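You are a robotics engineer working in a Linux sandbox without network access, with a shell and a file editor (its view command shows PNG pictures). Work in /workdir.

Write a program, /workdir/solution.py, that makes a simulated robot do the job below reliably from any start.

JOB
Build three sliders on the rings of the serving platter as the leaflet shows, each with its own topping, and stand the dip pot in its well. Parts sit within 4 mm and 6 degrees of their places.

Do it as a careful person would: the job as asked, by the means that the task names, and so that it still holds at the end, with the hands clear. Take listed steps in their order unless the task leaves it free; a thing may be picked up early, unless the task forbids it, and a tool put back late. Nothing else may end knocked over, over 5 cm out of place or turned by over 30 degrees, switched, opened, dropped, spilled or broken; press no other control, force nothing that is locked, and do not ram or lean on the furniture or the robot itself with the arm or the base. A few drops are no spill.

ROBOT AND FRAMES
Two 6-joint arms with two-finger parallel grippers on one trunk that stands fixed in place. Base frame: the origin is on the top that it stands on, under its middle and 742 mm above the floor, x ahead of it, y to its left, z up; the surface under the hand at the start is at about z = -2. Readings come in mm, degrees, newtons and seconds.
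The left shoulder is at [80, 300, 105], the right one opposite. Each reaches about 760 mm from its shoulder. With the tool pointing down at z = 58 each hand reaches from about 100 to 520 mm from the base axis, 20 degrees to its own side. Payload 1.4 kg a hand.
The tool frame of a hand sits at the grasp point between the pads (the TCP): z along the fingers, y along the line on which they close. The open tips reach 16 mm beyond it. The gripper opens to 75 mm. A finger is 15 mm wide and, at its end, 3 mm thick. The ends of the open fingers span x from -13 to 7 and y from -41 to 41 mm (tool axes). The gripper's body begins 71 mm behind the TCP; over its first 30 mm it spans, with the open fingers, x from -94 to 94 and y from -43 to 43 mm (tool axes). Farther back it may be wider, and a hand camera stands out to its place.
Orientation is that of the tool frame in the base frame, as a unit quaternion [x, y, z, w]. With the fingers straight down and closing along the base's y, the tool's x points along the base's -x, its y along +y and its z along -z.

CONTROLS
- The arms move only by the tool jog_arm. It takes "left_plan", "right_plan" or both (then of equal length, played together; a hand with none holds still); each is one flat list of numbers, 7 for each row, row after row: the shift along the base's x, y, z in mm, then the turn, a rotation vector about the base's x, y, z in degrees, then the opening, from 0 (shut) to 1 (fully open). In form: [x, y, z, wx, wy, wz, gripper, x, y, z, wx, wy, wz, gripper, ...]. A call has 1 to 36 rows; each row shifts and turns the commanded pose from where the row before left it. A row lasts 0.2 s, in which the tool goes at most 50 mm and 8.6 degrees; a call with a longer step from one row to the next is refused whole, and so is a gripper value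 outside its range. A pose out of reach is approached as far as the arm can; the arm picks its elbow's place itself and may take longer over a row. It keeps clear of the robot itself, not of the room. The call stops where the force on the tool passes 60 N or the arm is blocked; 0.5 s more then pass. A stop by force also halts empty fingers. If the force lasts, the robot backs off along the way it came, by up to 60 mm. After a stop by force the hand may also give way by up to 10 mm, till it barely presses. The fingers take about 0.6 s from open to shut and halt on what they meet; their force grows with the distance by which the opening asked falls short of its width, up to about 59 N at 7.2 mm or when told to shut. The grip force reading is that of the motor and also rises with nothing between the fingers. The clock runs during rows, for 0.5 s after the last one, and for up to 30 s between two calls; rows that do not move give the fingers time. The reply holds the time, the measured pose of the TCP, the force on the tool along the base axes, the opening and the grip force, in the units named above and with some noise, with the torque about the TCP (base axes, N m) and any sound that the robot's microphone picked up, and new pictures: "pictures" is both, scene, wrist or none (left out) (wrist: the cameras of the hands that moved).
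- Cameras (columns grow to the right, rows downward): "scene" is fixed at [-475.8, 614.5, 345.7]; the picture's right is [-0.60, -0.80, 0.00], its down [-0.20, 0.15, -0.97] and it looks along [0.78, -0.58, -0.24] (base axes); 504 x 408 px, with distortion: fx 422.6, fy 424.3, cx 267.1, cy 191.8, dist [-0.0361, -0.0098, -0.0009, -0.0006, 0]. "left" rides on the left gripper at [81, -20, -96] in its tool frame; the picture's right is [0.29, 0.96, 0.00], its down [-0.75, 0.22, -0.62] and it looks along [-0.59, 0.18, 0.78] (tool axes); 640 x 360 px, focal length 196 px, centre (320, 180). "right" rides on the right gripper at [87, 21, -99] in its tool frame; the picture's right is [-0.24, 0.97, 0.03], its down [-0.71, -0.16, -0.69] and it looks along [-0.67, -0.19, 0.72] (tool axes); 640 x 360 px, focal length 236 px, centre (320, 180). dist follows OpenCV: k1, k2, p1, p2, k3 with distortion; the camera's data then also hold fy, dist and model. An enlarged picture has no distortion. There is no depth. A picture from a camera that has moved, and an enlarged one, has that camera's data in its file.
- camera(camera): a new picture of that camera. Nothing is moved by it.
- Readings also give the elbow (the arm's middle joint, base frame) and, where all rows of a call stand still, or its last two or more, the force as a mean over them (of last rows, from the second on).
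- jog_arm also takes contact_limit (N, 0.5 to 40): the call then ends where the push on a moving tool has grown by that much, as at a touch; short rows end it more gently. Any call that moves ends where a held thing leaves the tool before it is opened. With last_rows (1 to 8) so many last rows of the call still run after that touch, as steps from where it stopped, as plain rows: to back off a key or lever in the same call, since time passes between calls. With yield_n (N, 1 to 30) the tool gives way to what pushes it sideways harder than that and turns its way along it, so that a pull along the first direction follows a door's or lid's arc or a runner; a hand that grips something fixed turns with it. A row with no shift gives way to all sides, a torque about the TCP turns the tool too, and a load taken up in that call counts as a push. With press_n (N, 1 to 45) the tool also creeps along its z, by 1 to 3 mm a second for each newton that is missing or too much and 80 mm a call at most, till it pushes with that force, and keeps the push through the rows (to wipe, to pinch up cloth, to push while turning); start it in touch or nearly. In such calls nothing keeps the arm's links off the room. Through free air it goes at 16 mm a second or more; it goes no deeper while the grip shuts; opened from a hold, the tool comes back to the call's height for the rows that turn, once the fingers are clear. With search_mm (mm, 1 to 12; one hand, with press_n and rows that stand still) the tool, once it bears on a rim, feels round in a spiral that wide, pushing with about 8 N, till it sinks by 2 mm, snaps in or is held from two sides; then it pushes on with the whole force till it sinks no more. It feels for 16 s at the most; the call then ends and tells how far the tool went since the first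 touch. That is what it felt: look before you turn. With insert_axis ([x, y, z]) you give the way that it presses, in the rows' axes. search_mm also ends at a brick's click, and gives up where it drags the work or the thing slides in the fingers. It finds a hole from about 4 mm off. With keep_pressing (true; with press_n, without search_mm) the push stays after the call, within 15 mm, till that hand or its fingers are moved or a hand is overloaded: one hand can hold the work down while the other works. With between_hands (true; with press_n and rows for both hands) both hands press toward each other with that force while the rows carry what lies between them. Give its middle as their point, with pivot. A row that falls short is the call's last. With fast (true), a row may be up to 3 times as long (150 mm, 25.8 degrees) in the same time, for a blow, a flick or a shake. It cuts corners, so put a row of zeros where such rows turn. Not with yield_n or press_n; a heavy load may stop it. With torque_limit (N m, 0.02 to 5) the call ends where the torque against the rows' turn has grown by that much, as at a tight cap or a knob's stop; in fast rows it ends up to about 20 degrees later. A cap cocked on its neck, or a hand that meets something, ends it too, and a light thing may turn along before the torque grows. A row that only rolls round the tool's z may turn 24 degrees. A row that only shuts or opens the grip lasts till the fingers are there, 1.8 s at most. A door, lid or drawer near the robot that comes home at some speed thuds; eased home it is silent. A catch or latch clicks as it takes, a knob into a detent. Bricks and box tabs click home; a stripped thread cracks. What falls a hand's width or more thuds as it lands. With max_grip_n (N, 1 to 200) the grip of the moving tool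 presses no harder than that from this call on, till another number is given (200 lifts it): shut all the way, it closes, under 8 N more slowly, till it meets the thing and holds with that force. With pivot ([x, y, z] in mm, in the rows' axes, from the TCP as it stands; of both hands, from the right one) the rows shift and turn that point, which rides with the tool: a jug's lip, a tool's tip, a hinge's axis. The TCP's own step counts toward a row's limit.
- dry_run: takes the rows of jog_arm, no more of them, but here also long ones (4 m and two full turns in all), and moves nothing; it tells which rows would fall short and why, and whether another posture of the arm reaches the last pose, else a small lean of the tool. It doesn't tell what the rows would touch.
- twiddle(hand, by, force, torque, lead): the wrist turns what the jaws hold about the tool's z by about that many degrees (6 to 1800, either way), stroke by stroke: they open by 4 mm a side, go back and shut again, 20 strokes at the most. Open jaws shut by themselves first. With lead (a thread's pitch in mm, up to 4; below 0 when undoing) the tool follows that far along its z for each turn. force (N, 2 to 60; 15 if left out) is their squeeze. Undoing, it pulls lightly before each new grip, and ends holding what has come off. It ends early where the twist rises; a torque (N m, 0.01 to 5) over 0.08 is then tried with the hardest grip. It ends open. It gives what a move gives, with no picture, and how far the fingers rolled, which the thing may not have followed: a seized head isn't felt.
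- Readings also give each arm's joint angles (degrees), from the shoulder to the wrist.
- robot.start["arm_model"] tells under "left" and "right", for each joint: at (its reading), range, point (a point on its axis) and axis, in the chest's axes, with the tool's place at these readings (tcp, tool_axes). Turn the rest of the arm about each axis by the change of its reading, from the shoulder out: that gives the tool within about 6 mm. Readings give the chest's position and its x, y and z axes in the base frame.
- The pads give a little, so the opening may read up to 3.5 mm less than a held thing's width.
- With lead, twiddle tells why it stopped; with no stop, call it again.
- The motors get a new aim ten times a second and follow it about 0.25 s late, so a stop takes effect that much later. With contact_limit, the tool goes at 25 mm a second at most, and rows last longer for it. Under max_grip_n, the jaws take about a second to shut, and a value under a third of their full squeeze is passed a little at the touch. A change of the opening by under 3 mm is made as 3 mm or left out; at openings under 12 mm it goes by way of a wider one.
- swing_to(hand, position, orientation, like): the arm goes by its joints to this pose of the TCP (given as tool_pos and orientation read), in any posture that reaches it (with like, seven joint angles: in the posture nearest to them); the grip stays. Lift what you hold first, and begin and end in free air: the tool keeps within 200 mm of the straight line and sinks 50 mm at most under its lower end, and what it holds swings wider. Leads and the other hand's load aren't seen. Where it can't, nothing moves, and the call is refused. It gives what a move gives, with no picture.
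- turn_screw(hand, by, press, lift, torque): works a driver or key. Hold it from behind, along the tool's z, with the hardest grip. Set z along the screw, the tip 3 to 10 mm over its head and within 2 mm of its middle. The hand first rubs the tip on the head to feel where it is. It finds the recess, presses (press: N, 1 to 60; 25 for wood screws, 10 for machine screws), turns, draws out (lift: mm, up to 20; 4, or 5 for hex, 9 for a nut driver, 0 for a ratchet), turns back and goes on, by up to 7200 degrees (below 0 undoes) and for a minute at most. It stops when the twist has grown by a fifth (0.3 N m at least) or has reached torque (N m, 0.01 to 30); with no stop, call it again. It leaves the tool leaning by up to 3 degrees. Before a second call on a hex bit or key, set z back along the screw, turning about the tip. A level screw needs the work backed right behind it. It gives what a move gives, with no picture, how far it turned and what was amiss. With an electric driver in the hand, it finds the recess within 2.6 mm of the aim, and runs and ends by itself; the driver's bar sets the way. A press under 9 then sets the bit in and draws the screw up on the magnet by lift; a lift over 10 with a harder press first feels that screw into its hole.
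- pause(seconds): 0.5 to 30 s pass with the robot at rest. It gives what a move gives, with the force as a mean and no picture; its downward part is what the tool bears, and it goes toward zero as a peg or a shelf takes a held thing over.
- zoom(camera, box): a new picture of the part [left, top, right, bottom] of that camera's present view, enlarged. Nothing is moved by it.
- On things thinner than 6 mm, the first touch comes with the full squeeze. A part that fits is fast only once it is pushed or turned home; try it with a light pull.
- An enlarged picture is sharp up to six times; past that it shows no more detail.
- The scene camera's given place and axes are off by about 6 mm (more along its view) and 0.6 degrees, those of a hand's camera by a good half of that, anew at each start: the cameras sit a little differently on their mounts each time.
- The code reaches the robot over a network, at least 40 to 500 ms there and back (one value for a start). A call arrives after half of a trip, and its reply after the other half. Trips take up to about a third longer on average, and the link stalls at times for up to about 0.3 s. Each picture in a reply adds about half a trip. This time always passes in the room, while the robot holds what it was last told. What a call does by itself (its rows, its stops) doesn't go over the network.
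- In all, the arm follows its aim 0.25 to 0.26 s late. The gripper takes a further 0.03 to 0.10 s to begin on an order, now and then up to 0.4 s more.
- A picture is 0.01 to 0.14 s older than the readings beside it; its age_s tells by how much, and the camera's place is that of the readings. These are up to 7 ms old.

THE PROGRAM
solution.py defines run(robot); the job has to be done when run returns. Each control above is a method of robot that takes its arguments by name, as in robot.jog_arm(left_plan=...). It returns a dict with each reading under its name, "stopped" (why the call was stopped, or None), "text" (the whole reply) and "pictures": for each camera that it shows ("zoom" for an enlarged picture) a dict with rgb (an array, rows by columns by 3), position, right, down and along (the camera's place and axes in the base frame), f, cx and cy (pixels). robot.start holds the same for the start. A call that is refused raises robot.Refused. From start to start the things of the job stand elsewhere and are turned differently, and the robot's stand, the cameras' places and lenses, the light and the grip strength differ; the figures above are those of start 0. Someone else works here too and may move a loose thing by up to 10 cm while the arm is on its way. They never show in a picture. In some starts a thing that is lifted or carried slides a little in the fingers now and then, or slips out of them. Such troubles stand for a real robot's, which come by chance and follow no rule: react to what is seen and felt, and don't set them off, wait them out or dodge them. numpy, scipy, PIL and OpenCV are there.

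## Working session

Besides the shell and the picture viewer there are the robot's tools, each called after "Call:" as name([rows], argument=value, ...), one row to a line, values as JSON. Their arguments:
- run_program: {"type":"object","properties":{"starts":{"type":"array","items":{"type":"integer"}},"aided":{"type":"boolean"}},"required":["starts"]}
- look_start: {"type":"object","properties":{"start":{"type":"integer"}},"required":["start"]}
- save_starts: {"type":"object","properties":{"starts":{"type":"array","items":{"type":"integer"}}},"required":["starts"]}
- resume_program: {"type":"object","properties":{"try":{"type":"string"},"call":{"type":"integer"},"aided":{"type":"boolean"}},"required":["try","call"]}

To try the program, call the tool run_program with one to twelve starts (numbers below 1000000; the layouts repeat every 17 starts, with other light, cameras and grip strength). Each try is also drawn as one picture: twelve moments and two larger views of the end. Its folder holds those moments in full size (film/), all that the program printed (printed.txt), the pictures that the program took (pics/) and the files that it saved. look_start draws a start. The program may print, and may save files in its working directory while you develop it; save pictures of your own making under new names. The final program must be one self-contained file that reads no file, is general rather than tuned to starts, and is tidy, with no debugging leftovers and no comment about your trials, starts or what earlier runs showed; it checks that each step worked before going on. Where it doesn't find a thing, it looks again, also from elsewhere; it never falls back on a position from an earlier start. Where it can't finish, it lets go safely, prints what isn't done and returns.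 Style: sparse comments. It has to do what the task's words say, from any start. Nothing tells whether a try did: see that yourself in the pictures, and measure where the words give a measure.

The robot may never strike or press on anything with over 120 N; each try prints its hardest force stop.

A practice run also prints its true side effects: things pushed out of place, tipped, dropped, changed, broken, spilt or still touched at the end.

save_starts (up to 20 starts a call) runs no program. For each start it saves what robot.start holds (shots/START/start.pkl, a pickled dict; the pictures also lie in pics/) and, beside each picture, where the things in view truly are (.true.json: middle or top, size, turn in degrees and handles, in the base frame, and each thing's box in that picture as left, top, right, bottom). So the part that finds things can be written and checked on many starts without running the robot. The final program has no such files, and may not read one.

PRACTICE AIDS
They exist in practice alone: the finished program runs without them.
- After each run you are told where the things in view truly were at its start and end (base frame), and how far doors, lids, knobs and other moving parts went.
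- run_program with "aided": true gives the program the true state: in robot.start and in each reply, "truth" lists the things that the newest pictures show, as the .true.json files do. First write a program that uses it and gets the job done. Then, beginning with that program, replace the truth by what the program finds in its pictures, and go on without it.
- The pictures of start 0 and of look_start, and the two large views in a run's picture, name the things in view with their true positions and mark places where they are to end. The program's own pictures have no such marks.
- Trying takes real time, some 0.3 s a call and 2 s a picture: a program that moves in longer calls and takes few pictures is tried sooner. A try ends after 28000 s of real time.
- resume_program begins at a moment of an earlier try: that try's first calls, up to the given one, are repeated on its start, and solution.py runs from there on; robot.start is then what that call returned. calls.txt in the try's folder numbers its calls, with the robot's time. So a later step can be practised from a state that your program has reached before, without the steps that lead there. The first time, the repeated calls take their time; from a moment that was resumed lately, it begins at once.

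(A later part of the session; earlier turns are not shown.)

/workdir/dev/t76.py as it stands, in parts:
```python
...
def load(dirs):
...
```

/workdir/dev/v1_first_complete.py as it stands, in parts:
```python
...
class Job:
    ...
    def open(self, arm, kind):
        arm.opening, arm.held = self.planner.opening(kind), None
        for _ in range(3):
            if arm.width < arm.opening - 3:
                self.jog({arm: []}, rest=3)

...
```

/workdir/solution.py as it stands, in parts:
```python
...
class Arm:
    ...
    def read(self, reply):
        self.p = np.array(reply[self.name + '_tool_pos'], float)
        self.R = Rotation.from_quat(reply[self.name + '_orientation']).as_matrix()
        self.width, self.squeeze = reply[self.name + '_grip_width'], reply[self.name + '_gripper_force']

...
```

Call:
run_program(starts=[17009,17010,17011,17012,17013,17014,17015,17016,17017,17018,17019,17020])

```text
start 17009: the program ran to its end; ended at 605 s after 420 calls; force stops 0; side effects: none; picture: runs/062_start17009/film.png
truly, at the start (base frame, mm): serving platter middle [312.0, -80.0, 1.0], turned -157.0 degrees; bottom bun middle [297.0, -393.0, 4.0], turned 36.0 degrees; fried patty middle [358.0, 329.0, 3.0], turned -87.0 degrees; tomato slice middle [241.0, 327.0, 1.0], turned 137.0 degrees; sesame top bun middle [384.0, -320.0, 10.0], turned -126.0 degrees; bottom bun middle [252.0, 244.0, 4.0], turned -12.0 degrees; fried patty middle [363.0, 247.0, 3.0], turned -37.0 degrees; onion slice middle [295.0, -475.0, 1.0], turned -41.0 degrees; sesame top bun middle [458.0, 211.0, 10.0], turned 150.0 degrees; bottom bun middle [271.0, 170.0, 4.0], turned -32.0 degrees; fried patty middle [368.0, 165.0, 3.0], turned 13.0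 degrees; pineapple slice middle [298.0, -311.0, 1.0], turned 9.0 degrees; sesame top bun middle [399.0, -462.0, 10.0], turned 16.0 degrees; dip pot middle [410.0, -392.0, 14.0], turned 3.0 degrees; white tray middle [348.0, 246.0, -2.0], turned -87.0 degrees; cream tray middle [385.0, -395.0, -2.0], turned -91.0 degrees
truly, at the end (base frame, mm): serving platter middle [312.0, -80.0, 1.0], turned -157.0 degrees; bottom bun middle [389.0, -11.0, 18.0], turned 109.0 degrees; fried patty middle [298.0, -50.0, 33.0], turned -139.0 degrees; tomato slice middle [389.0, -11.0, 45.0], turned 44.0 degrees; sesame top bun middle [390.0, -11.0, 64.0], turned -91.0 degrees; bottom bun middle [298.0, -50.0, 18.0], turned -64.0 degrees; fried patty middle [209.0, -88.0, 33.0], turned -96.0 degrees; onion slice middle [299.0, -50.0, 45.0], turned 53.0 degrees; sesame top bun middle [209.0, -87.0, 65.0], turned 84.0 degrees; bottom bun middle [209.0, -88.0, 18.0], turned -69.0 degrees; fried patty middle [389.0, -11.0, 33.0], turned 4.0 degrees; pineapple slice middle [210.0, -88.0, 45.0], turned 108.0 degrees; sesame top bun middle [298.0, -51.0, 64.0], turned 69.0 degrees; dip pot middle [285.0, -140.0, 22.0], turned 95.0 degrees; napkin middle [331.0, 508.0, 17.0], its own corners [[365.0, 556.0, -7.0], [207.0, 517.0, 0.0], [367.0, 440.0, 28.0], [455.0, 471.0, -6.0]], 21% lying open; cream tray middle [385.0, -395.0, -2.0], turned -91.0 degrees
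The platter is complete.

start 17010: the program ran to its end; ended at 481 s after 450 calls; force stops 0; side effects: none; picture: runs/062_start17010/film.png
truly, at the start (base frame, mm): serving platter middle [286.0, -49.0, 2.0], turned -19.0 degrees; bottom bun middle [281.0, 330.0, 5.0], turned -122.0 degrees; fried patty middle [366.0, 334.0, 4.0], turned -92.0 degrees; tomato slice middle [237.0, -369.0, 2.0], turned 149.0 degrees; sesame top bun middle [432.0, 209.0, 11.0], turned 111.0 degrees; bottom bun middle [270.0, 258.0, 5.0], turned 98.0 degrees; fried patty middle [362.0, 252.0, 4.0], turned -42.0 degrees; onion slice middle [229.0, -455.0, 2.0], turned -42.0 degrees; sesame top bun middle [353.0, -370.0, 11.0], turned -89.0 degrees; bottom bun middle [261.0, 179.0, 5.0], turned -81.0 degrees; fried patty middle [359.0, 170.0, 4.0], turned 8.0 degrees; pineapple slice middle [236.0, -291.0, 2.0], turned 8.0 degrees; sesame top bun middle [333.0, -475.0, 11.0], turned 55.0 degrees; dip pot middle [339.0, -296.0, 16.0], turned -48.0 degrees; white tray middle [348.0, 252.0, -2.0], turned -92.0 degrees; cream tray middle [320.0, -377.0, -2.0], turned -92.0 degrees
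truly, at the end (base frame, mm): serving platter middle [286.0, -49.0, 2.0], turned -19.0 degrees; bottom bun middle [274.0, -82.0, 20.0], turned 153.0 degrees; fried patty middle [176.0, -48.0, 36.0], turned -157.0 degrees; sesame top bun middle [276.0, -83.0, 69.0], turned 54.0 degrees; bottom bun middle [176.0, -48.0, 20.0], turned 38.0 degrees; fried patty middle [375.0, -116.0, 36.0], turned -82.0 degrees; onion slice middle [275.0, -81.0, 49.0], turned 47.0 degrees; sesame top bun middle [176.0, -49.0, 69.0], turned -9.0 degrees; bottom bun middle [373.0, -117.0, 20.0], turned -118.0 degrees; fried patty middle [275.0, -82.0, 36.0], turned -50.0 degrees; pineapple slice middle [374.0, -115.0, 49.0], turned 76.0 degrees; sesame top bun middle [374.0, -116.0, 70.0], turned 169.0 degrees; dip pot middle [351.0, -22.0, 24.0], turned -44.0 degrees; cream tray middle [320.0, -377.0, -2.0], turned -92.0 degrees; napkin middle [351.0, 513.0, 18.0], its own corners [[390.0, 557.0, -7.0], [228.0, 536.0, 1.0], [379.0, 442.0, 28.0], [471.0, 463.0, -5.0]], 21% lying open; white tray middle [348.0, 252.0, -2.0], turned -92.0 degrees
The platter is complete.

start 17011: the program ran to its end; ended at 466 s after 441 calls; force stops 0; side effects: none; picture: runs/062_start17011/film.png
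truly, at the start (base frame, mm): serving platter middle [216.0, 120.0, 7.0], turned -170.0 degrees; bottom bun middle [250.0, 505.0, 10.0], turned -71.0 degrees; fried patty middle [332.0, 509.0, 9.0], turned -89.0 degrees; tomato slice middle [250.0, -224.0, 7.0], turned 125.0 degrees; sesame top bun middle [375.0, -132.0, 15.0], turned -150.0 degrees; bottom bun middle [257.0, 419.0, 10.0], turned -149.0 degrees; fried patty middle [333.0, 428.0, 9.0], turned -39.0 degrees; onion slice middle [282.0, -296.0, 7.0], turned -34.0 degrees; sesame top bun middle [389.0, -201.0, 15.0], turned 6.0 degrees; bottom bun middle [231.0, 357.0, 10.0], turned -92.0 degrees; fried patty middle [334.0, 346.0, 9.0], turned 11.0 degrees; sesame top bun middle [371.0, -295.0, 15.0], turned -40.0 degrees; dip pot middle [448.0, 367.0, 19.0], turned -150.0 degrees; cream tray middle [361.0, -206.0, 4.0], turned -84.0 degrees; white tray middle [319.0, 427.0, 4.0], turned -89.0 degrees; slider platter leaflet middle [608.0, 134.0, 131.0], turned -87.0 degrees
truly, at the end (base frame, mm): serving platter middle [216.0, 120.0, 7.0], turned -170.0 degrees; bottom bun middle [211.0, 149.0, 23.0], turned -162.0 degrees; fried patty middle [301.0, 165.0, 37.0], turned -165.0 degrees; tomato slice middle [299.0, 166.0, 48.0], turned -174.0 degrees; sesame top bun middle [119.0, 133.0, 66.0], turned -177.0 degrees; bottom bun middle [121.0, 134.0, 23.0], turned 123.0 degrees; fried patty middle [213.0, 151.0, 37.0], turned -106.0 degrees; onion slice middle [212.0, 150.0, 48.0], turned 35.0 degrees; sesame top bun middle [211.0, 150.0, 66.0], turned 72.0 degrees; bottom bun middle [301.0, 166.0, 23.0], turned -150.0 degrees; fried patty middle [121.0, 134.0, 37.0], turned -56.0 degrees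; pineapple slice middle [119.0, 134.0, 48.0], turned -1.0 degrees; sesame top bun middle [299.0, 167.0, 65.0], turned 62.0 degrees; dip pot middle [178.0, 71.0, 26.0], turned 138.0 degrees; white tray middle [319.0, 427.0, 4.0], turned -89.0 degrees; cream tray middle [361.0, -206.0, 4.0], turned -84.0 degrees
The platter is complete.

start 17012: the program ran to its end; ended at 463 s after 411 calls; force stops 0; side effects: none; picture: runs/062_start17012/film.png
truly, at the start (base frame, mm): serving platter middle [219.0, 63.0, -1.0], turned -179.0 degrees; fried patty middle [295.0, 389.0, 1.0], turned -83.0 degrees; tomato slice middle [266.0, -328.0, -1.0], turned 49.0 degrees; sesame top bun middle [369.0, -219.0, 8.0], turned -72.0 degrees; bottom bun middle [218.0, 307.0, 2.0], turned 128.0 degrees; fried patty middle [306.0, 311.0, 1.0], turned -33.0 degrees; onion slice middle [262.0, -392.0, -1.0], turned -40.0 degrees; sesame top bun middle [366.0, -377.0, 8.0], turned 14.0 degrees; bottom bun middle [190.0, 217.0, 2.0], turned -114.0 degrees; fried patty middle [316.0, 232.0, 1.0], turned 17.0 degrees; pineapple slice middle [261.0, -233.0, -1.0], turned 10.0 degrees; sesame top bun middle [395.0, 280.0, 8.0], turned -72.0 degrees; dip pot middle [375.0, -311.0, 12.0], turned -174.0 degrees; cream tray middle [347.0, -312.0, -4.0], turned -90.0 degrees; white tray middle [292.0, 309.0, -4.0], turned -83.0 degrees; napkin middle [274.0, 577.0, 16.0], its own corners [[307.0, 627.0, -9.0], [149.0, 583.0, -2.0], [312.0, 511.0, 26.0], [399.0, 545.0, -7.0]], 21% lying open
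truly, at the end (base frame, mm): serving platter middle [219.0, 63.0, -1.0], turned -179.0 degrees; bottom bun middle [316.0, 95.0, 16.0], turned 65.0 degrees; fried patty middle [315.0, 96.0, 31.0], turned 178.0 degrees; tomato slice middle [314.0, 96.0, 43.0], turned 155.0 degrees; sesame top bun middle [315.0, 96.0, 62.0], turned -90.0 degrees; bottom bun middle [120.0, 93.0, 16.0], turned 52.0 degrees; fried patty middle [120.0, 92.0, 31.0], turned -88.0 degrees; onion slice middle [217.0, 94.0, 43.0], turned 64.0 degrees; sesame top bun middle [121.0, 92.0, 63.0], turned 99.0 degrees; bottom bun middle [218.0, 94.0, 16.0], turned 156.0 degrees; fried patty middle [218.0, 94.0, 31.0], turned 10.0 degrees; pineapple slice middle [121.0, 92.0, 43.0], turned 43.0 degrees; sesame top bun middle [218.0, 93.0, 62.0], turned -121.0 degrees; dip pot middle [171.0, 17.0, 20.0], turned -142.0 degrees; white tray middle [292.0, 309.0, -4.0], turned -83.0 degrees; cream tray middle [347.0, -312.0, -4.0], turned -90.0 degrees
The platter is complete.

start 17013: the program ran to its end; ended at 543 s after 509 calls; force stops 0; side effects: none; picture: runs/062_start17013/film.png
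truly, at the start (base frame, mm): serving platter middle [274.0, 179.0, 0.0], turned 171.0 degrees; bottom bun middle [255.0, -236.0, 3.0], turned -117.0 degrees; fried patty middle [442.0, 510.0, 2.0], turned -97.0 degrees; tomato slice middle [337.0, 532.0, 0.0], turned -7.0 degrees; sesame top bun middle [361.0, -152.0, 9.0], turned -139.0 degrees; bottom bun middle [322.0, 453.0, 3.0], turned 153.0 degrees; fried patty middle [433.0, 430.0, 2.0], turned -47.0 degrees; onion slice middle [244.0, -306.0, 0.0], turned -48.0 degrees; sesame top bun middle [376.0, -232.0, 9.0], turned 114.0 degrees; bottom bun middle [332.0, 355.0, 3.0], turned 67.0 degrees; fried patty middle [423.0, 350.0, 2.0], turned 3.0 degrees; pineapple slice middle [266.0, -147.0, 0.0], turned 2.0 degrees; sesame top bun middle [503.0, 346.0, 9.0], turned 105.0 degrees; dip pot middle [355.0, -303.0, 13.0], turned 34.0 degrees; cream tray middle [341.0, -238.0, -3.0], turned -98.0 degrees; white tray middle [419.0, 432.0, -3.0], turned -97.0 degrees
truly, at the end (base frame, mm): serving platter middle [274.0, 179.0, 0.0], turned 171.0 degrees; fried patty middle [374.0, 196.0, 31.0], turned 177.0 degrees; tomato slice middle [374.0, 196.0, 43.0], turned -95.0 degrees; sesame top bun middle [375.0, 196.0, 62.0], turned -123.0 degrees; sesame top bun middle [278.0, 211.0, 62.0], turned -170.0 degrees; bottom bun middle [376.0, 196.0, 17.0], turned 28.0 degrees; sesame top bun middle [184.0, 225.0, 63.0], turned 99.0 degrees; dip pot middle [220.0, 142.0, 21.0], turned 84.0 degrees; cream tray middle [341.0, -238.0, -3.0], turned -98.0 degrees; white tray middle [419.0, 432.0, -3.0], turned -97.0 degrees; napkin middle [448.0, 680.0, 17.0], its own corners [[490.0, 722.0, -8.0], [327.0, 710.0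, -1.0], [471.0, 608.0, 27.0], [564.0, 623.0, -7.0]], 21% lying open
The platter is complete.

start 17014: the program ran to its end; ended at 644 s after 428 calls; force stops 0; side effects: none; picture: runs/062_start17014/film.png
truly, at the start (base frame, mm): serving platter middle [344.0, 14.0, 3.0], turned -171.0 degrees; bottom bun middle [297.0, 397.0, 5.0], turned 73.0 degrees; fried patty middle [406.0, 374.0, 4.0], turned -97.0 degrees; tomato slice middle [283.0, -370.0, 2.0], turned 17.0 degrees; sesame top bun middle [388.0, -308.0, 12.0], turned 75.0 degrees; bottom bun middle [300.0, 312.0, 5.0], turned 49.0 degrees; fried patty middle [397.0, 295.0, 4.0], turned -47.0 degrees; onion slice middle [263.0, -457.0, 2.0], turned -46.0 degrees; sesame top bun middle [385.0, -391.0, 12.0], turned -54.0 degrees; bottom bun middle [286.0, 236.0, 5.0], turned -118.0 degrees; fried patty middle [387.0, 215.0, 4.0], turned 3.0 degrees; pineapple slice middle [279.0, -298.0, 3.0], turned 4.0 degrees; sesame top bun middle [379.0, -469.0, 12.0], turned 109.0 degrees; dip pot middle [471.0, 210.0, 16.0], turned 148.0 degrees; white tray middle [382.0, 297.0, -1.0], turned -97.0 degrees; cream tray middle [356.0, -386.0, -1.0], turned -96.0 degrees
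truly, at the end (base frame, mm): serving platter middle [344.0, 14.0, 3.0], turned -171.0 degrees; bottom bun middle [339.0, 45.0, 20.0], turned -31.0 degrees; fried patty middle [439.0, 64.0, 36.0], turned -151.0 degrees; tomato slice middle [439.0, 63.0, 48.0], turned 100.0 degrees; sesame top bun middle [339.0, 46.0, 68.0], turned 180.0 degrees; bottom bun middle [439.0, 63.0, 20.0], turned 49.0 degrees; onion slice middle [339.0, 46.0, 49.0], turned 50.0 degrees; sesame top bun middle [238.0, 31.0, 69.0], turned 45.0 degrees; fried patty middle [339.0, 46.0, 36.0], turned 16.0 degrees; sesame top bun middle [439.0, 63.0, 68.0], turned -148.0 degrees; dip pot middle [300.0, -41.0, 25.0], turned 106.0 degrees; cream tray middle [356.0, -386.0, -1.0], turned -96.0 degrees; white tray middle [382.0, 297.0, -1.0], turned -97.0 degrees; napkin middle [404.0, 548.0, 19.0], its own corners [[445.0, 591.0, -6.0], [282.0, 576.0, 1.0], [429.0, 477.0, 29.0], [521.0, 494.0, -4.0]], 21% lying open
The platter is complete.

start 17015: the program ran to its end; ended at 607 s after 476 calls; force stops 0; side effects: none; picture: runs/062_start17015/film.png
truly, at the start (base frame, mm): serving platter middle [285.0, 145.0, 4.0], turned -168.0 degrees; bottom bun middle [240.0, 404.0, 7.0], turned 93.0 degrees; fried patty middle [323.0, 500.0, 6.0], turned -83.0 degrees; tomato slice middle [224.0, 471.0, 4.0], turned -102.0 degrees; sesame top bun middle [418.0, -119.0, 13.0], turned -75.0 degrees; bottom bun middle [304.0, -212.0, 7.0], turned 43.0 degrees; fried patty middle [333.0, 417.0, 6.0], turned -33.0 degrees; onion slice middle [318.0, -304.0, 4.0], turned -33.0 degrees; sesame top bun middle [420.0, -215.0, 13.0], turned -168.0 degrees; bottom bun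 middle [253.0, 324.0, 7.0], turned 45.0 degrees; fried patty middle [344.0, 334.0, 6.0], turned 17.0 degrees; pineapple slice middle [297.0, -138.0, 4.0], turned 17.0 degrees; sesame top bun middle [422.0, -302.0, 13.0], turned 153.0 degrees; dip pot middle [450.0, 372.0, 17.0], turned 162.0 degrees; cream tray middle [397.0, -210.0, 1.0], turned -83.0 degrees; white tray middle [318.0, 415.0, 1.0], turned -83.0 degrees
truly, at the end (base frame, mm): serving platter middle [285.0, 145.0, 4.0], turned -168.0 degrees; bottom bun middle [181.0, 156.0, 21.0], turned -15.0 degrees; fried patty middle [375.0, 195.0, 36.0], turned -177.0 degrees; tomato slice middle [375.0, 196.0, 48.0], turned -165.0 degrees; sesame top bun middle [278.0, 177.0, 67.0], turned -71.0 degrees; fried patty middle [181.0, 155.0, 36.0], turned -104.0 degrees; sesame top bun middle [180.0, 156.0, 68.0], turned -106.0 degrees; bottom bun middle [376.0, 194.0, 21.0], turned 42.0 degrees; pineapple slice middle [181.0, 157.0, 49.0], turned 49.0 degrees; sesame top bun middle [376.0, 196.0, 67.0], turned -91.0 degrees; white tray middle [318.0, 415.0, 1.0], turned -83.0 degrees; napkin middle [292.0, 671.0, 20.0], its own corners [[324.0, 721.0, -5.0], [167.0, 674.0, 3.0], [331.0, 606.0, 31.0], [418.0, 641.0, -3.0]], 21% lying open; cream tray middle [397.0, -210.0, 1.0], turned -83.0 degrees
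The platter is complete.

start 17016: the program ran to its end; ended at 586 s after 424 calls; force stops 0; side effects: none; picture: runs/062_start17016/film.png
truly, at the start (base frame, mm): serving platter middle [307.0, 63.0, 3.0], turned 9.0 degrees; bottom bun middle [185.0, 473.0, 5.0], turned -85.0 degrees; fried patty middle [304.0, 469.0, 4.0], turned -85.0 degrees; tomato slice middle [251.0, -232.0, 2.0], turned -63.0 degrees; sesame top bun middle [345.0, -149.0, 11.0], turned -88.0 degrees; bottom bun middle [193.0, 391.0, 5.0], turned 131.0 degrees; fried patty middle [311.0, 391.0, 4.0], turned -35.0 degrees; onion slice middle [255.0, -310.0, 2.0], turned -37.0 degrees; sesame top bun middle [396.0, 359.0, 11.0], turned 31.0 degrees; bottom bun middle [228.0, 315.0, 5.0], turned -125.0 degrees; fried patty middle [317.0, 313.0, 4.0], turned 15.0 degrees; pineapple slice middle [247.0, -154.0, 3.0], turned 13.0 degrees; sesame top bun middle [373.0, -296.0, 11.0], turned 31.0 degrees; dip pot middle [327.0, -216.0, 15.0], turned 17.0 degrees; cream tray middle [335.0, -228.0, -1.0], turned -87.0 degrees; white tray middle [297.0, 390.0, -1.0], turned -85.0 degrees
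truly, at the end (base frame, mm): serving platter middle [307.0, 63.0, 3.0], turned 9.0 degrees; bottom bun middle [213.0, 14.0, 20.0], turned 131.0 degrees; fried patty middle [312.0, 31.0, 35.0], turned 157.0 degrees; tomato slice middle [213.0, 15.0, 47.0], turned 12.0 degrees; sesame top bun middle [409.0, 48.0, 67.0], turned -91.0 degrees; bottom bun middle [311.0, 32.0, 20.0], turned 16.0 degrees; fried patty middle [213.0, 15.0, 35.0], turned -109.0 degrees; sesame top bun middle [311.0, 31.0, 66.0], turned -28.0 degrees; bottom bun middle [409.0, 47.0, 20.0], turned 142.0 degrees; fried patty middle [409.0, 48.0, 35.0], turned -86.0 degrees; pineapple slice middle [411.0, 48.0, 47.0], turned 45.0 degrees; sesame top bun middle [213.0, 15.0, 66.0], turned 97.0 degrees; dip pot middle [348.0, 115.0, 24.0], turned 45.0 degrees; white tray middle [297.0, 390.0, -1.0], turned -85.0 degrees; cream tray middle [335.0, -228.0, -1.0], turned -87.0 degrees; napkin middle [291.0, 661.0, 19.0], its own corners [[326.0, 709.0, -6.0], [167.0, 671.0, 2.0], [327.0, 593.0, 29.0], [415.0, 624.0, -4.0]], 21% lying open
The platter is complete.

start 17017: the program ran to its end; ended at 441 s after 407 calls; force stops 0; side effects: none; picture: runs/062_start17017/film.png
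truly, at the start (base frame, mm): serving platter middle [270.0, 80.0, 6.0], turned -17.0 degrees; bottom bun middle [213.0, 454.0, 9.0], turned -145.0 degrees; fried patty middle [320.0, 460.0, 8.0], turned -84.0 degrees; tomato slice middle [270.0, -280.0, 6.0], turned 22.0 degrees; sesame top bun middle [423.0, 320.0, 14.0], turned 149.0 degrees; bottom bun middle [204.0, 366.0, 9.0], turned 16.0 degrees; fried patty middle [328.0, 382.0, 8.0], turned -34.0 degrees; onion slice middle [308.0, -369.0, 6.0], turned -29.0 degrees; sesame top bun middle [375.0, -274.0, 14.0], turned -150.0 degrees; bottom bun middle [253.0, 291.0, 9.0], turned 72.0 degrees; fried patty middle [336.0, 304.0, 8.0], turned 16.0 degrees; pineapple slice middle [278.0, -215.0, 6.0], turned 21.0 degrees; sesame top bun middle [390.0, -349.0, 14.0], turned -59.0 degrees; dip pot middle [386.0, -179.0, 18.0], turned -52.0 degrees; cream tray middle [376.0, -276.0, 3.0], turned -79.0 degrees; white tray middle [314.0, 381.0, 3.0], turned -84.0 degrees
truly, at the end (base frame, mm): serving platter middle [270.0, 80.0, 6.0], turned -17.0 degrees; bottom bun middle [349.0, 27.0, 22.0], turned 91.0 degrees; fried patty middle [261.0, 53.0, 36.0], turned 173.0 degrees; tomato slice middle [174.0, 77.0, 47.0], turned 131.0 degrees; sesame top bun middle [174.0, 77.0, 64.0], turned 83.0 degrees; bottom bun middle [262.0, 51.0, 22.0], turned -90.0 degrees; fried patty middle [350.0, 25.0, 36.0], turned -95.0 degrees; onion slice middle [261.0, 52.0, 47.0], turned 58.0 degrees; sesame top bun middle [260.0, 51.0, 65.0], turned -134.0 degrees; bottom bun middle [175.0, 76.0, 22.0], turned 52.0 degrees; fried patty middle [174.0, 77.0, 36.0], turned -58.0 degrees; pineapple slice middle [349.0, 25.0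, 47.0], turned 8.0 degrees; sesame top bun middle [350.0, 26.0, 66.0], turned -2.0 degrees; dip pot middle [325.0, 107.0, 26.0], turned -16.0 degrees; white tray middle [314.0, 381.0, 3.0], turned -84.0 degrees; cream tray middle [376.0, -276.0, 3.0], turned -79.0 degrees
The platter is complete.

start 17018: the program ran to its end; ended at 455 s after 406 calls; force stops 0; side effects: none; picture: runs/062_start17018/film.png
truly, at the start (base frame, mm): serving platter middle [251.0, 17.0, 2.0], turned -44.0 degrees; bottom bun middle [255.0, 424.0, 5.0], turned 77.0 degrees; fried patty middle [345.0, 416.0, 4.0], turned -91.0 degrees; tomato slice middle [233.0, 242.0, 2.0], turned -155.0 degrees; sesame top bun middle [419.0, 279.0, 11.0], turned 18.0 degrees; bottom bun middle [253.0, 317.0, 5.0], turned 155.0 degrees; fried patty middle [344.0, 337.0, 4.0], turned -41.0 degrees; onion slice middle [254.0, -417.0, 2.0], turned -42.0 degrees; sesame top bun middle [337.0, -340.0, 11.0], turned 169.0 degrees; bottom bun middle [237.0, -343.0, 5.0], turned -175.0 degrees; fried patty middle [342.0, 259.0, 4.0], turned 9.0 degrees; pineapple slice middle [260.0, -259.0, 2.0], turned 8.0 degrees; sesame top bun middle [338.0, -428.0, 11.0], turned -91.0 degrees; dip pot middle [372.0, -265.0, 15.0], turned 100.0 degrees; cream tray middle [341.0, -341.0, -2.0], turned -92.0 degrees; white tray middle [330.0, 338.0, -2.0], turned -91.0 degrees
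truly, at the end (base frame, mm): serving platter middle [251.0, 17.0, 2.0], turned -44.0 degrees; bottom bun middle [157.0, 63.0, 19.0], turned -54.0 degrees; fried patty middle [229.0, -7.0, 34.0], turned 155.0 degrees; tomato slice middle [157.0, 63.0, 47.0], turned -144.0 degrees; sesame top bun middle [228.0, -7.0, 66.0], turned -40.0 degrees; bottom bun middle [228.0, -6.0, 19.0], turned 78.0 degrees; fried patty middle [299.0, -75.0, 34.0], turned -106.0 degrees; onion slice middle [228.0, -7.0, 47.0], turned 62.0 degrees; sesame top bun middle [157.0, 65.0, 66.0], turned -103.0 degrees; bottom bun middle [299.0, -75.0, 19.0], turned -96.0 degrees; fried patty middle [157.0, 62.0, 34.0], turned -91.0 degrees; pineapple slice middle [299.0, -76.0, 47.0], turned 0.0 degrees; sesame top bun middle [299.0, -75.0, 67.0], turned 28.0 degrees; dip pot middle [317.0, 15.0, 23.0], turned 144.0 degrees; white tray middle [330.0, 337.0, -2.0], turned -91.0 degrees; cream tray middle [341.0, -341.0, -2.0], turned -92.0 degrees
The platter is complete.

start 17019: the program ran to its end; ended at 473 s after 414 calls; force stops 0; side effects: none; picture: runs/062_start17019/film.png
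truly, at the start (base frame, mm): serving platter middle [297.0, -193.0, 3.0], turned -155.0 degrees; bottom bun middle [278.0, 200.0, 6.0], turned 159.0 degrees; fried patty middle [358.0, 218.0, 5.0], turned -88.0 degrees; tomato slice middle [272.0, 129.0, 3.0], turned 36.0 degrees; sesame top bun middle [357.0, -422.0, 11.0], turned 26.0 degrees; bottom bun middle [249.0, -494.0, 6.0], turned 180.0 degrees; fried patty middle [361.0, 134.0, 5.0], turned -38.0 degrees; onion slice middle [278.0, -582.0, 3.0], turned -38.0 degrees; sesame top bun middle [372.0, -520.0, 11.0], turned 52.0 degrees; bottom bun middle [245.0, 46.0, 6.0], turned -113.0 degrees; fried patty middle [363.0, 51.0, 5.0], turned 12.0 degrees; pineapple slice middle [273.0, -415.0, 3.0], turned 12.0 degrees; sesame top bun middle [450.0, 56.0, 11.0], turned 112.0 degrees; dip pot middle [357.0, -586.0, 15.0], turned 94.0 degrees; napkin middle [335.0, 400.0, 19.0], its own corners [[370.0, 447.0, -6.0], [211.0, 411.0, 2.0], [369.0, 332.0, 30.0], [459.0, 361.0, -4.0]], 21% lying open; cream tray middle [365.0, -496.0, 0.0], turned -88.0 degrees
truly, at the end (base frame, mm): serving platter middle [297.0, -193.0, 3.0], turned -155.0 degrees; bottom bun middle [284.0, -166.0, 19.0], turned 131.0 degrees; fried patty middle [369.0, -124.0, 33.0], turned -127.0 degrees; tomato slice middle [370.0, -124.0, 45.0], turned 3.0 degrees; sesame top bun middle [197.0, -206.0, 65.0], turned 59.0 degrees; bottom bun middle [370.0, -124.0, 19.0], turned -126.0 degrees; fried patty middle [284.0, -166.0, 34.0], turned -74.0 degrees; onion slice middle [283.0, -166.0, 45.0], turned 43.0 degrees; sesame top bun middle [282.0, -166.0, 64.0], turned 118.0 degrees; bottom bun middle [199.0, -206.0, 19.0], turned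 -159.0 degrees; fried patty middle [198.0, -206.0, 34.0], turned -24.0 degrees; pineapple slice middle [197.0, -206.0, 46.0], turned 53.0 degrees; sesame top bun middle [369.0, -124.0, 63.0], turned 90.0 degrees; dip pot middle [274.0, -254.0, 23.0], turned 180.0 degrees; napkin middle [335.0, 400.0, 19.0], its own corners [[370.0, 447.0, -6.0], [211.0, 411.0, 2.0], [369.0, 332.0, 30.0], [459.0, 361.0, -4.0]], 21% lying open; cream tray middle [365.0, -496.0, 0.0], turned -88.0 degrees
The platter is complete.

start 17020: the program ran to its end; ended at 648 s after 506 calls; force stops 0; side effects: none; picture: runs/062_start17020/film.png
truly, at the start (base frame, mm): serving platter middle [344.0, -207.0, 9.0], turned 95.0 degrees; bottom bun middle [262.0, -552.0, 12.0], turned 62.0 degrees; fried patty middle [375.0, 190.0, 11.0], turned -90.0 degrees; tomato slice middle [279.0, 175.0, 8.0], turned -55.0 degrees; sesame top bun middle [349.0, -613.0, 18.0], turned -92.0 degrees; bottom bun middle [265.0, 96.0, 12.0], turned 63.0 degrees; fried patty middle [376.0, 108.0, 11.0], turned -40.0 degrees; onion slice middle [263.0, -622.0, 8.0], turned -38.0 degrees; sesame top bun middle [371.0, -542.0, 18.0], turned 102.0 degrees; bottom bun middle [300.0, 19.0, 12.0], turned -160.0 degrees; fried patty middle [376.0, 26.0, 11.0], turned 10.0 degrees; pineapple slice middle [258.0, -459.0, 9.0], turned 12.0 degrees; sesame top bun middle [463.0, 64.0, 18.0], turned 68.0 degrees; dip pot middle [373.0, -454.0, 22.0], turned 25.0 degrees; napkin middle [351.0, 369.0, 25.0], its own corners [[388.0, 415.0, 0.0], [227.0, 385.0, 8.0], [383.0, 299.0, 35.0], [473.0, 325.0, 2.0]], 21% lying open; cream tray middle [348.0, -538.0, 5.0], turned -88.0 degrees
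truly, at the end (base frame, mm): serving platter middle [344.0, -207.0, 9.0], turned 95.0 degrees; bottom bun middle [385.0, -304.0, 26.0], turned 110.0 degrees; fried patty middle [367.0, -104.0, 41.0], turned -112.0 degrees; tomato slice middle [386.0, -303.0, 54.0], turned -120.0 degrees; sesame top bun middle [368.0, -104.0, 74.0], turned -3.0 degrees; bottom bun middle [367.0, -105.0, 26.0], turned 33.0 degrees; fried patty middle [377.0, -206.0, 41.0], turned -75.0 degrees; onion slice middle [375.0, -206.0, 54.0], turned 45.0 degrees; sesame top bun middle [376.0, -206.0, 73.0], turned -163.0 degrees; bottom bun middle [376.0, -206.0, 26.0], turned 164.0 degrees; fried patty middle [386.0, -305.0, 41.0], turned -34.0 degrees; pineapple slice middle [368.0, -104.0, 54.0], turned 83.0 degrees; sesame top bun middle [385.0, -304.0, 73.0], turned -62.0 degrees; dip pot middle [294.0, -159.0, 30.0], turned 82.0 degrees; napkin middle [351.0, 369.0, 25.0], its own corners [[388.0, 415.0, 0.0], [227.0, 385.0, 8.0], [383.0, 299.0, 35.0], [473.0, 325.0, 2.0]], 21% lying open; cream tray middle [348.0, -538.0, 5.0], turned -88.0 degrees
The platter is complete.
```

Call:
save_starts(starts=[17009,17010,17011,17012,17013,17014,17015,17016,17017,17018,17019,17020])

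```text
shots/17009: start.pkl, pics/000_scene.true.json, pics/000_right.true.json, pics/000_left.true.json
shots/17010: start.pkl, pics/000_scene.true.json, pics/000_right.true.json, pics/000_left.true.json
shots/17011: start.pkl, pics/000_scene.true.json, pics/000_right.true.json, pics/000_left.true.json
shots/17012: start.pkl, pics/000_scene.true.json, pics/000_right.true.json, pics/000_left.true.json
shots/17013: start.pkl, pics/000_scene.true.json, pics/000_right.true.json, pics/000_left.true.json
shots/17014: start.pkl, pics/000_scene.true.json, pics/000_right.true.json, pics/000_left.true.json
shots/17015: start.pkl, pics/000_scene.true.json, pics/000_right.true.json, pics/000_left.true.json
shots/17016: start.pkl, pics/000_scene.true.json, pics/000_right.true.json, pics/000_left.true.json
shots/17017: start.pkl, pics/000_scene.true.json, pics/000_right.true.json, pics/000_left.true.json
shots/17018: start.pkl, pics/000_scene.true.json, pics/000_right.true.json, pics/000_left.true.json
shots/17019: start.pkl, pics/000_scene.true.json, pics/000_right.true.json, pics/000_left.true.json
shots/17020: start.pkl, pics/000_scene.true.json, pics/000_right.true.json, pics/000_left.true.json
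```

```bash
cd /workdir && cmp solution.py dev/final_v5.py && echo same && cat > dev/t202.py <<'E'
import json,glob,numpy as np
E={17009:"312 -80 1 -157|b 389 -11 18|f 298 -50 33|t 389 -11 45|s 390 -11 64|b 298 -50 18|f 209 -88 33|o 299 -50 45|s 209 -87 65|b 209 -88 18|f 389 -11 33|p 210 -88 45|s 298 -51 64|d 285 -140 22",
17010:"286 -49 2 -19|b 274 -82 20|f 176 -48 36|s 276 -83 69|b 176 -48 20|f 375 -116 36|o 275 -81 49|s 176 -49 69|b 373 -117 20|f 275 -82 36|p 374 -115 49|s 374 -116 70|d 351 -22 24",
17011:"216 120 7 -170|b 211 149 23|f 301 165 37|t 299 166 48|s 119 133 66|b 121 134 23|f 213 151 37|o 212 150 48|s 211 150 66|b 301 166 23|f 121 134 37|p 119 134 48|s 299 167 65|d 178 71 26",
17012:"219 63 -1 -179|b 316 95 16|f 315 96 31|t 314 96 43|s 315 96 62|b 120 93 16|f 120 92 31|o 217 94 43|s 121 92 63|b 218 94 16|f 218 94 31|p 121 92 43|s 218 93 62|d 171 17 20",
17013:"274 179 0 171|f 374 196 31|t 374 196 43|s 375 196 62|s 278 211 62|b 376 196 17|s 184 225 63|d 220 142 21",
17014:"344 14 3 -171|b 339 45 20|f 439 64 36|t 439 63 48|s 339 46 68|b 439 63 20|o 339 46 49|s 238 31 69|f 339 46 36|s 439 63 68|d 300 -41 25",
17015:"285 145 4 -168|b 181 156 21|f 375 195 36|t 375 196 48|s 278 177 67|f 181 155 36|s 180 156 68|b 376 194 21|p 181 157 49|s 376 196 67",
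17016:"307 63 3 9|b 213 14 20|f 312 31 35|t 213 15 47|s 409 48 67|b 311 32 20|f 213 15 35|s 311 31 66|b 409 47 20|f 409 48 35|p 411 48 47|s 213 15 66|d 348 115 24",
17017:"270 80 6 -17|b 349 27 22|f 261 53 36|t 174 77 47|s 174 77 64|b 262 51 22|f 350 25 36|o 261 52 47|s 260 51 65|b 175 76 22|f 174 77 36|p 349 25 47|s 350 26 66|d 325 107 26",
17018:"251 17 2 -44|b 157 63 19|f 229 -7 34|t 157 63 47|s 228 -7 66|b 228 -6 19|f 299 -75 34|o 228 -7 47|s 157 65 66|b 299 -75 19|f 157 62 34|p 299 -76 47|s 299 -75 67|d 317 15 23",
17019:"297 -193 3 -155|b 284 -166 19|f 369 -124 33|t 370 -124 45|s 197 -206 65|b 370 -124 19|f 284 -166 34|o 283 -166 45|s 282 -166 64|b 199 -206 19|f 198 -206 34|p 197 -206 46|s 369 -124 63|d 274 -254 23",
17020:"344 -207 9 95|b 385 -304 26|f 367 -104 41|t 386 -303 54|s 368 -104 74|b 367 -105 26|f 377 -206 41|o 375 -206 54|s 376 -206 73|b 376 -206 26|f 386 -305 41|p 368 -104 54|s 385 -304 73|d 294 -159 30"}
G={'b':[(x,-32,17) for x in(-98,0,98)],'f':[(x,-32,32) for x in(-98,0,98)],'t':[(-98,-32,44)],'o':[(0,-32,44)],'p':[(98,-32,44.5)],'s':[(-98,-32,63),(0,-32,63),(98,-32,64)],'d':[(49,45,21)]}
def platter(n):
    for f in glob.glob(f'/workdir/shots/{n}/**/*.true.json',recursive=True):
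        J=json.load(open(f));J=J if isinstance(J,list) else next(v for v in J.values() if isinstance(v,list))
        for t in J:
            if 'serving platter' in str(t.values()):return t
for n,e in E.items():
    h,*r=e.split('|');x,y,z,a=map(float,h.split());t=platter(n);s=max(t['size'])/300;a=np.radians(a)
    R=np.array([[np.cos(a),-np.sin(a),0],[np.sin(a),np.cos(a),0],[0,0,1]])
    er=[(min(np.linalg.norm((np.array(q.split()[1:],float)-[x,y,z])@R-s*np.array(g)) for g in G[q[0]]),q[0]) for q in r]
    print(n,'size',round(s,3),'listed',len(r),'of 13, worst %.1f mm (%s)'%max(er),'pauses',open(f'/workdir/runs/062_start{n}/calls.txt').read().count('pause'))
E
python3 dev/t202.py; ls runs/062_start17013/film
```

```text
same
17009 size 0.997 listed 13 of 13, worst 1.9 mm (s) pauses 0
17010 size 1.067 listed 12 of 13, worst 2.1 mm (s) pauses 0
17011 size 0.933 listed 13 of 13, worst 2.7 mm (f) pauses 0
17012 size 0.993 listed 13 of 13, worst 1.9 mm (s) pauses 0
17013 size 0.99 listed 7 of 13, worst 1.5 mm (b) pauses 0
17014 size 1.043 listed 10 of 13, worst 2.1 mm (b) pauses 1
17015 size 1.01 listed 9 of 13, worst 3.3 mm (b) pauses 2
17016 size 1.01 listed 12 of 13, worst 2.1 mm (p) pauses 0
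17017 size 0.93 listed 13 of 13, worst 2.4 mm (b) pauses 0
17018 size 1.017 listed 13 of 13, worst 2.2 mm (s) pauses 0
17019 size 0.97 listed 13 of 13, worst 2.2 mm (s) pauses 0
17020 size 1.027 listed 13 of 13, worst 2.5 mm (o) pauses 2
00_0s.png
01_26s.png
02_70s.png
03_95s.png
04_121s.png
05_153s.png
06_192s.png
07_238s.png
08_299s.png
09_371s.png
10_437s.png
11_543s.png
```

```bash
cd /workdir && cat > dev/t203.py <<'E'
import glob,os,cv2,numpy as np
def pics(n):return sorted(glob.glob(f'runs/062_start{n}/pics/*.png'),key=lambda f:int(os.path.basename(f).split('_')[0]))
def tile(n,f,t=''):
    im=cv2.resize(cv2.imread(f),(400,225),interpolation=cv2.INTER_AREA);cv2.putText(im,f'{n} {os.path.basename(f)[:-4]} {t}',(3,14),0,.5,(0,255,255),1,cv2.LINE_AA);return im
ims=[]
for n in 17010,17013,17014,17015,17016:
    F=pics(n);W=[f for f in F if 'zoom' not in f];ims+=[tile(n,W[-1],'end')]
for n in 17014,17015,17020:
    C=[l.split() for l in open(f'runs/062_start{n}/calls.txt')];cams=[i for i,c in enumerate(C) if c[3]=='camera']
    W=[f for f in pics(n) if 'zoom' not in f][-len(cams):]
    for i,c in enumerate(C):
        if c[3]=='pause':
            k=next(j for j,x in enumerate(cams) if x>i);ims.append(tile(n,W[k],'after stop'));print(n,c,[x[3] for x in C[i-3:i+7]])
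while len(ims)%5:ims.append(0*ims[0])
cv2.imwrite('dev/m3.png',np.vstack([np.hstack(ims[i:i+5]) for i in range(0,len(ims),5)]))
E
python3 dev/t203.py
```

```text
17014 ['73', '136.2', 's', 'pause'] ['zoom', 'jog_arm', 'jog_arm', 'pause', 'jog_arm', 'jog_arm', 'jog_arm', 'camera', 'jog_arm', 'camera']
17015 ['212', '276.3', 's', 'pause'] ['jog_arm', 'zoom', 'jog_arm', 'pause', 'jog_arm', 'jog_arm', 'jog_arm', 'camera', 'jog_arm', 'camera']
17015 ['380', '476.6', 's', 'pause'] ['jog_arm', 'zoom', 'jog_arm', 'pause', 'jog_arm', 'jog_arm', 'jog_arm', 'camera', 'jog_arm', 'camera']
17020 ['187', '239.4', 's', 'pause'] ['jog_arm', 'zoom', 'jog_arm', 'pause', 'jog_arm', 'jog_arm', 'jog_arm', 'camera', 'jog_arm', 'camera']
17020 ['414', '520.0', 's', 'pause'] ['jog_arm', 'zoom', 'jog_arm', 'pause', 'jog_arm', 'jog_arm', 'jog_arm', 'camera', 'jog_arm', 'camera']
```

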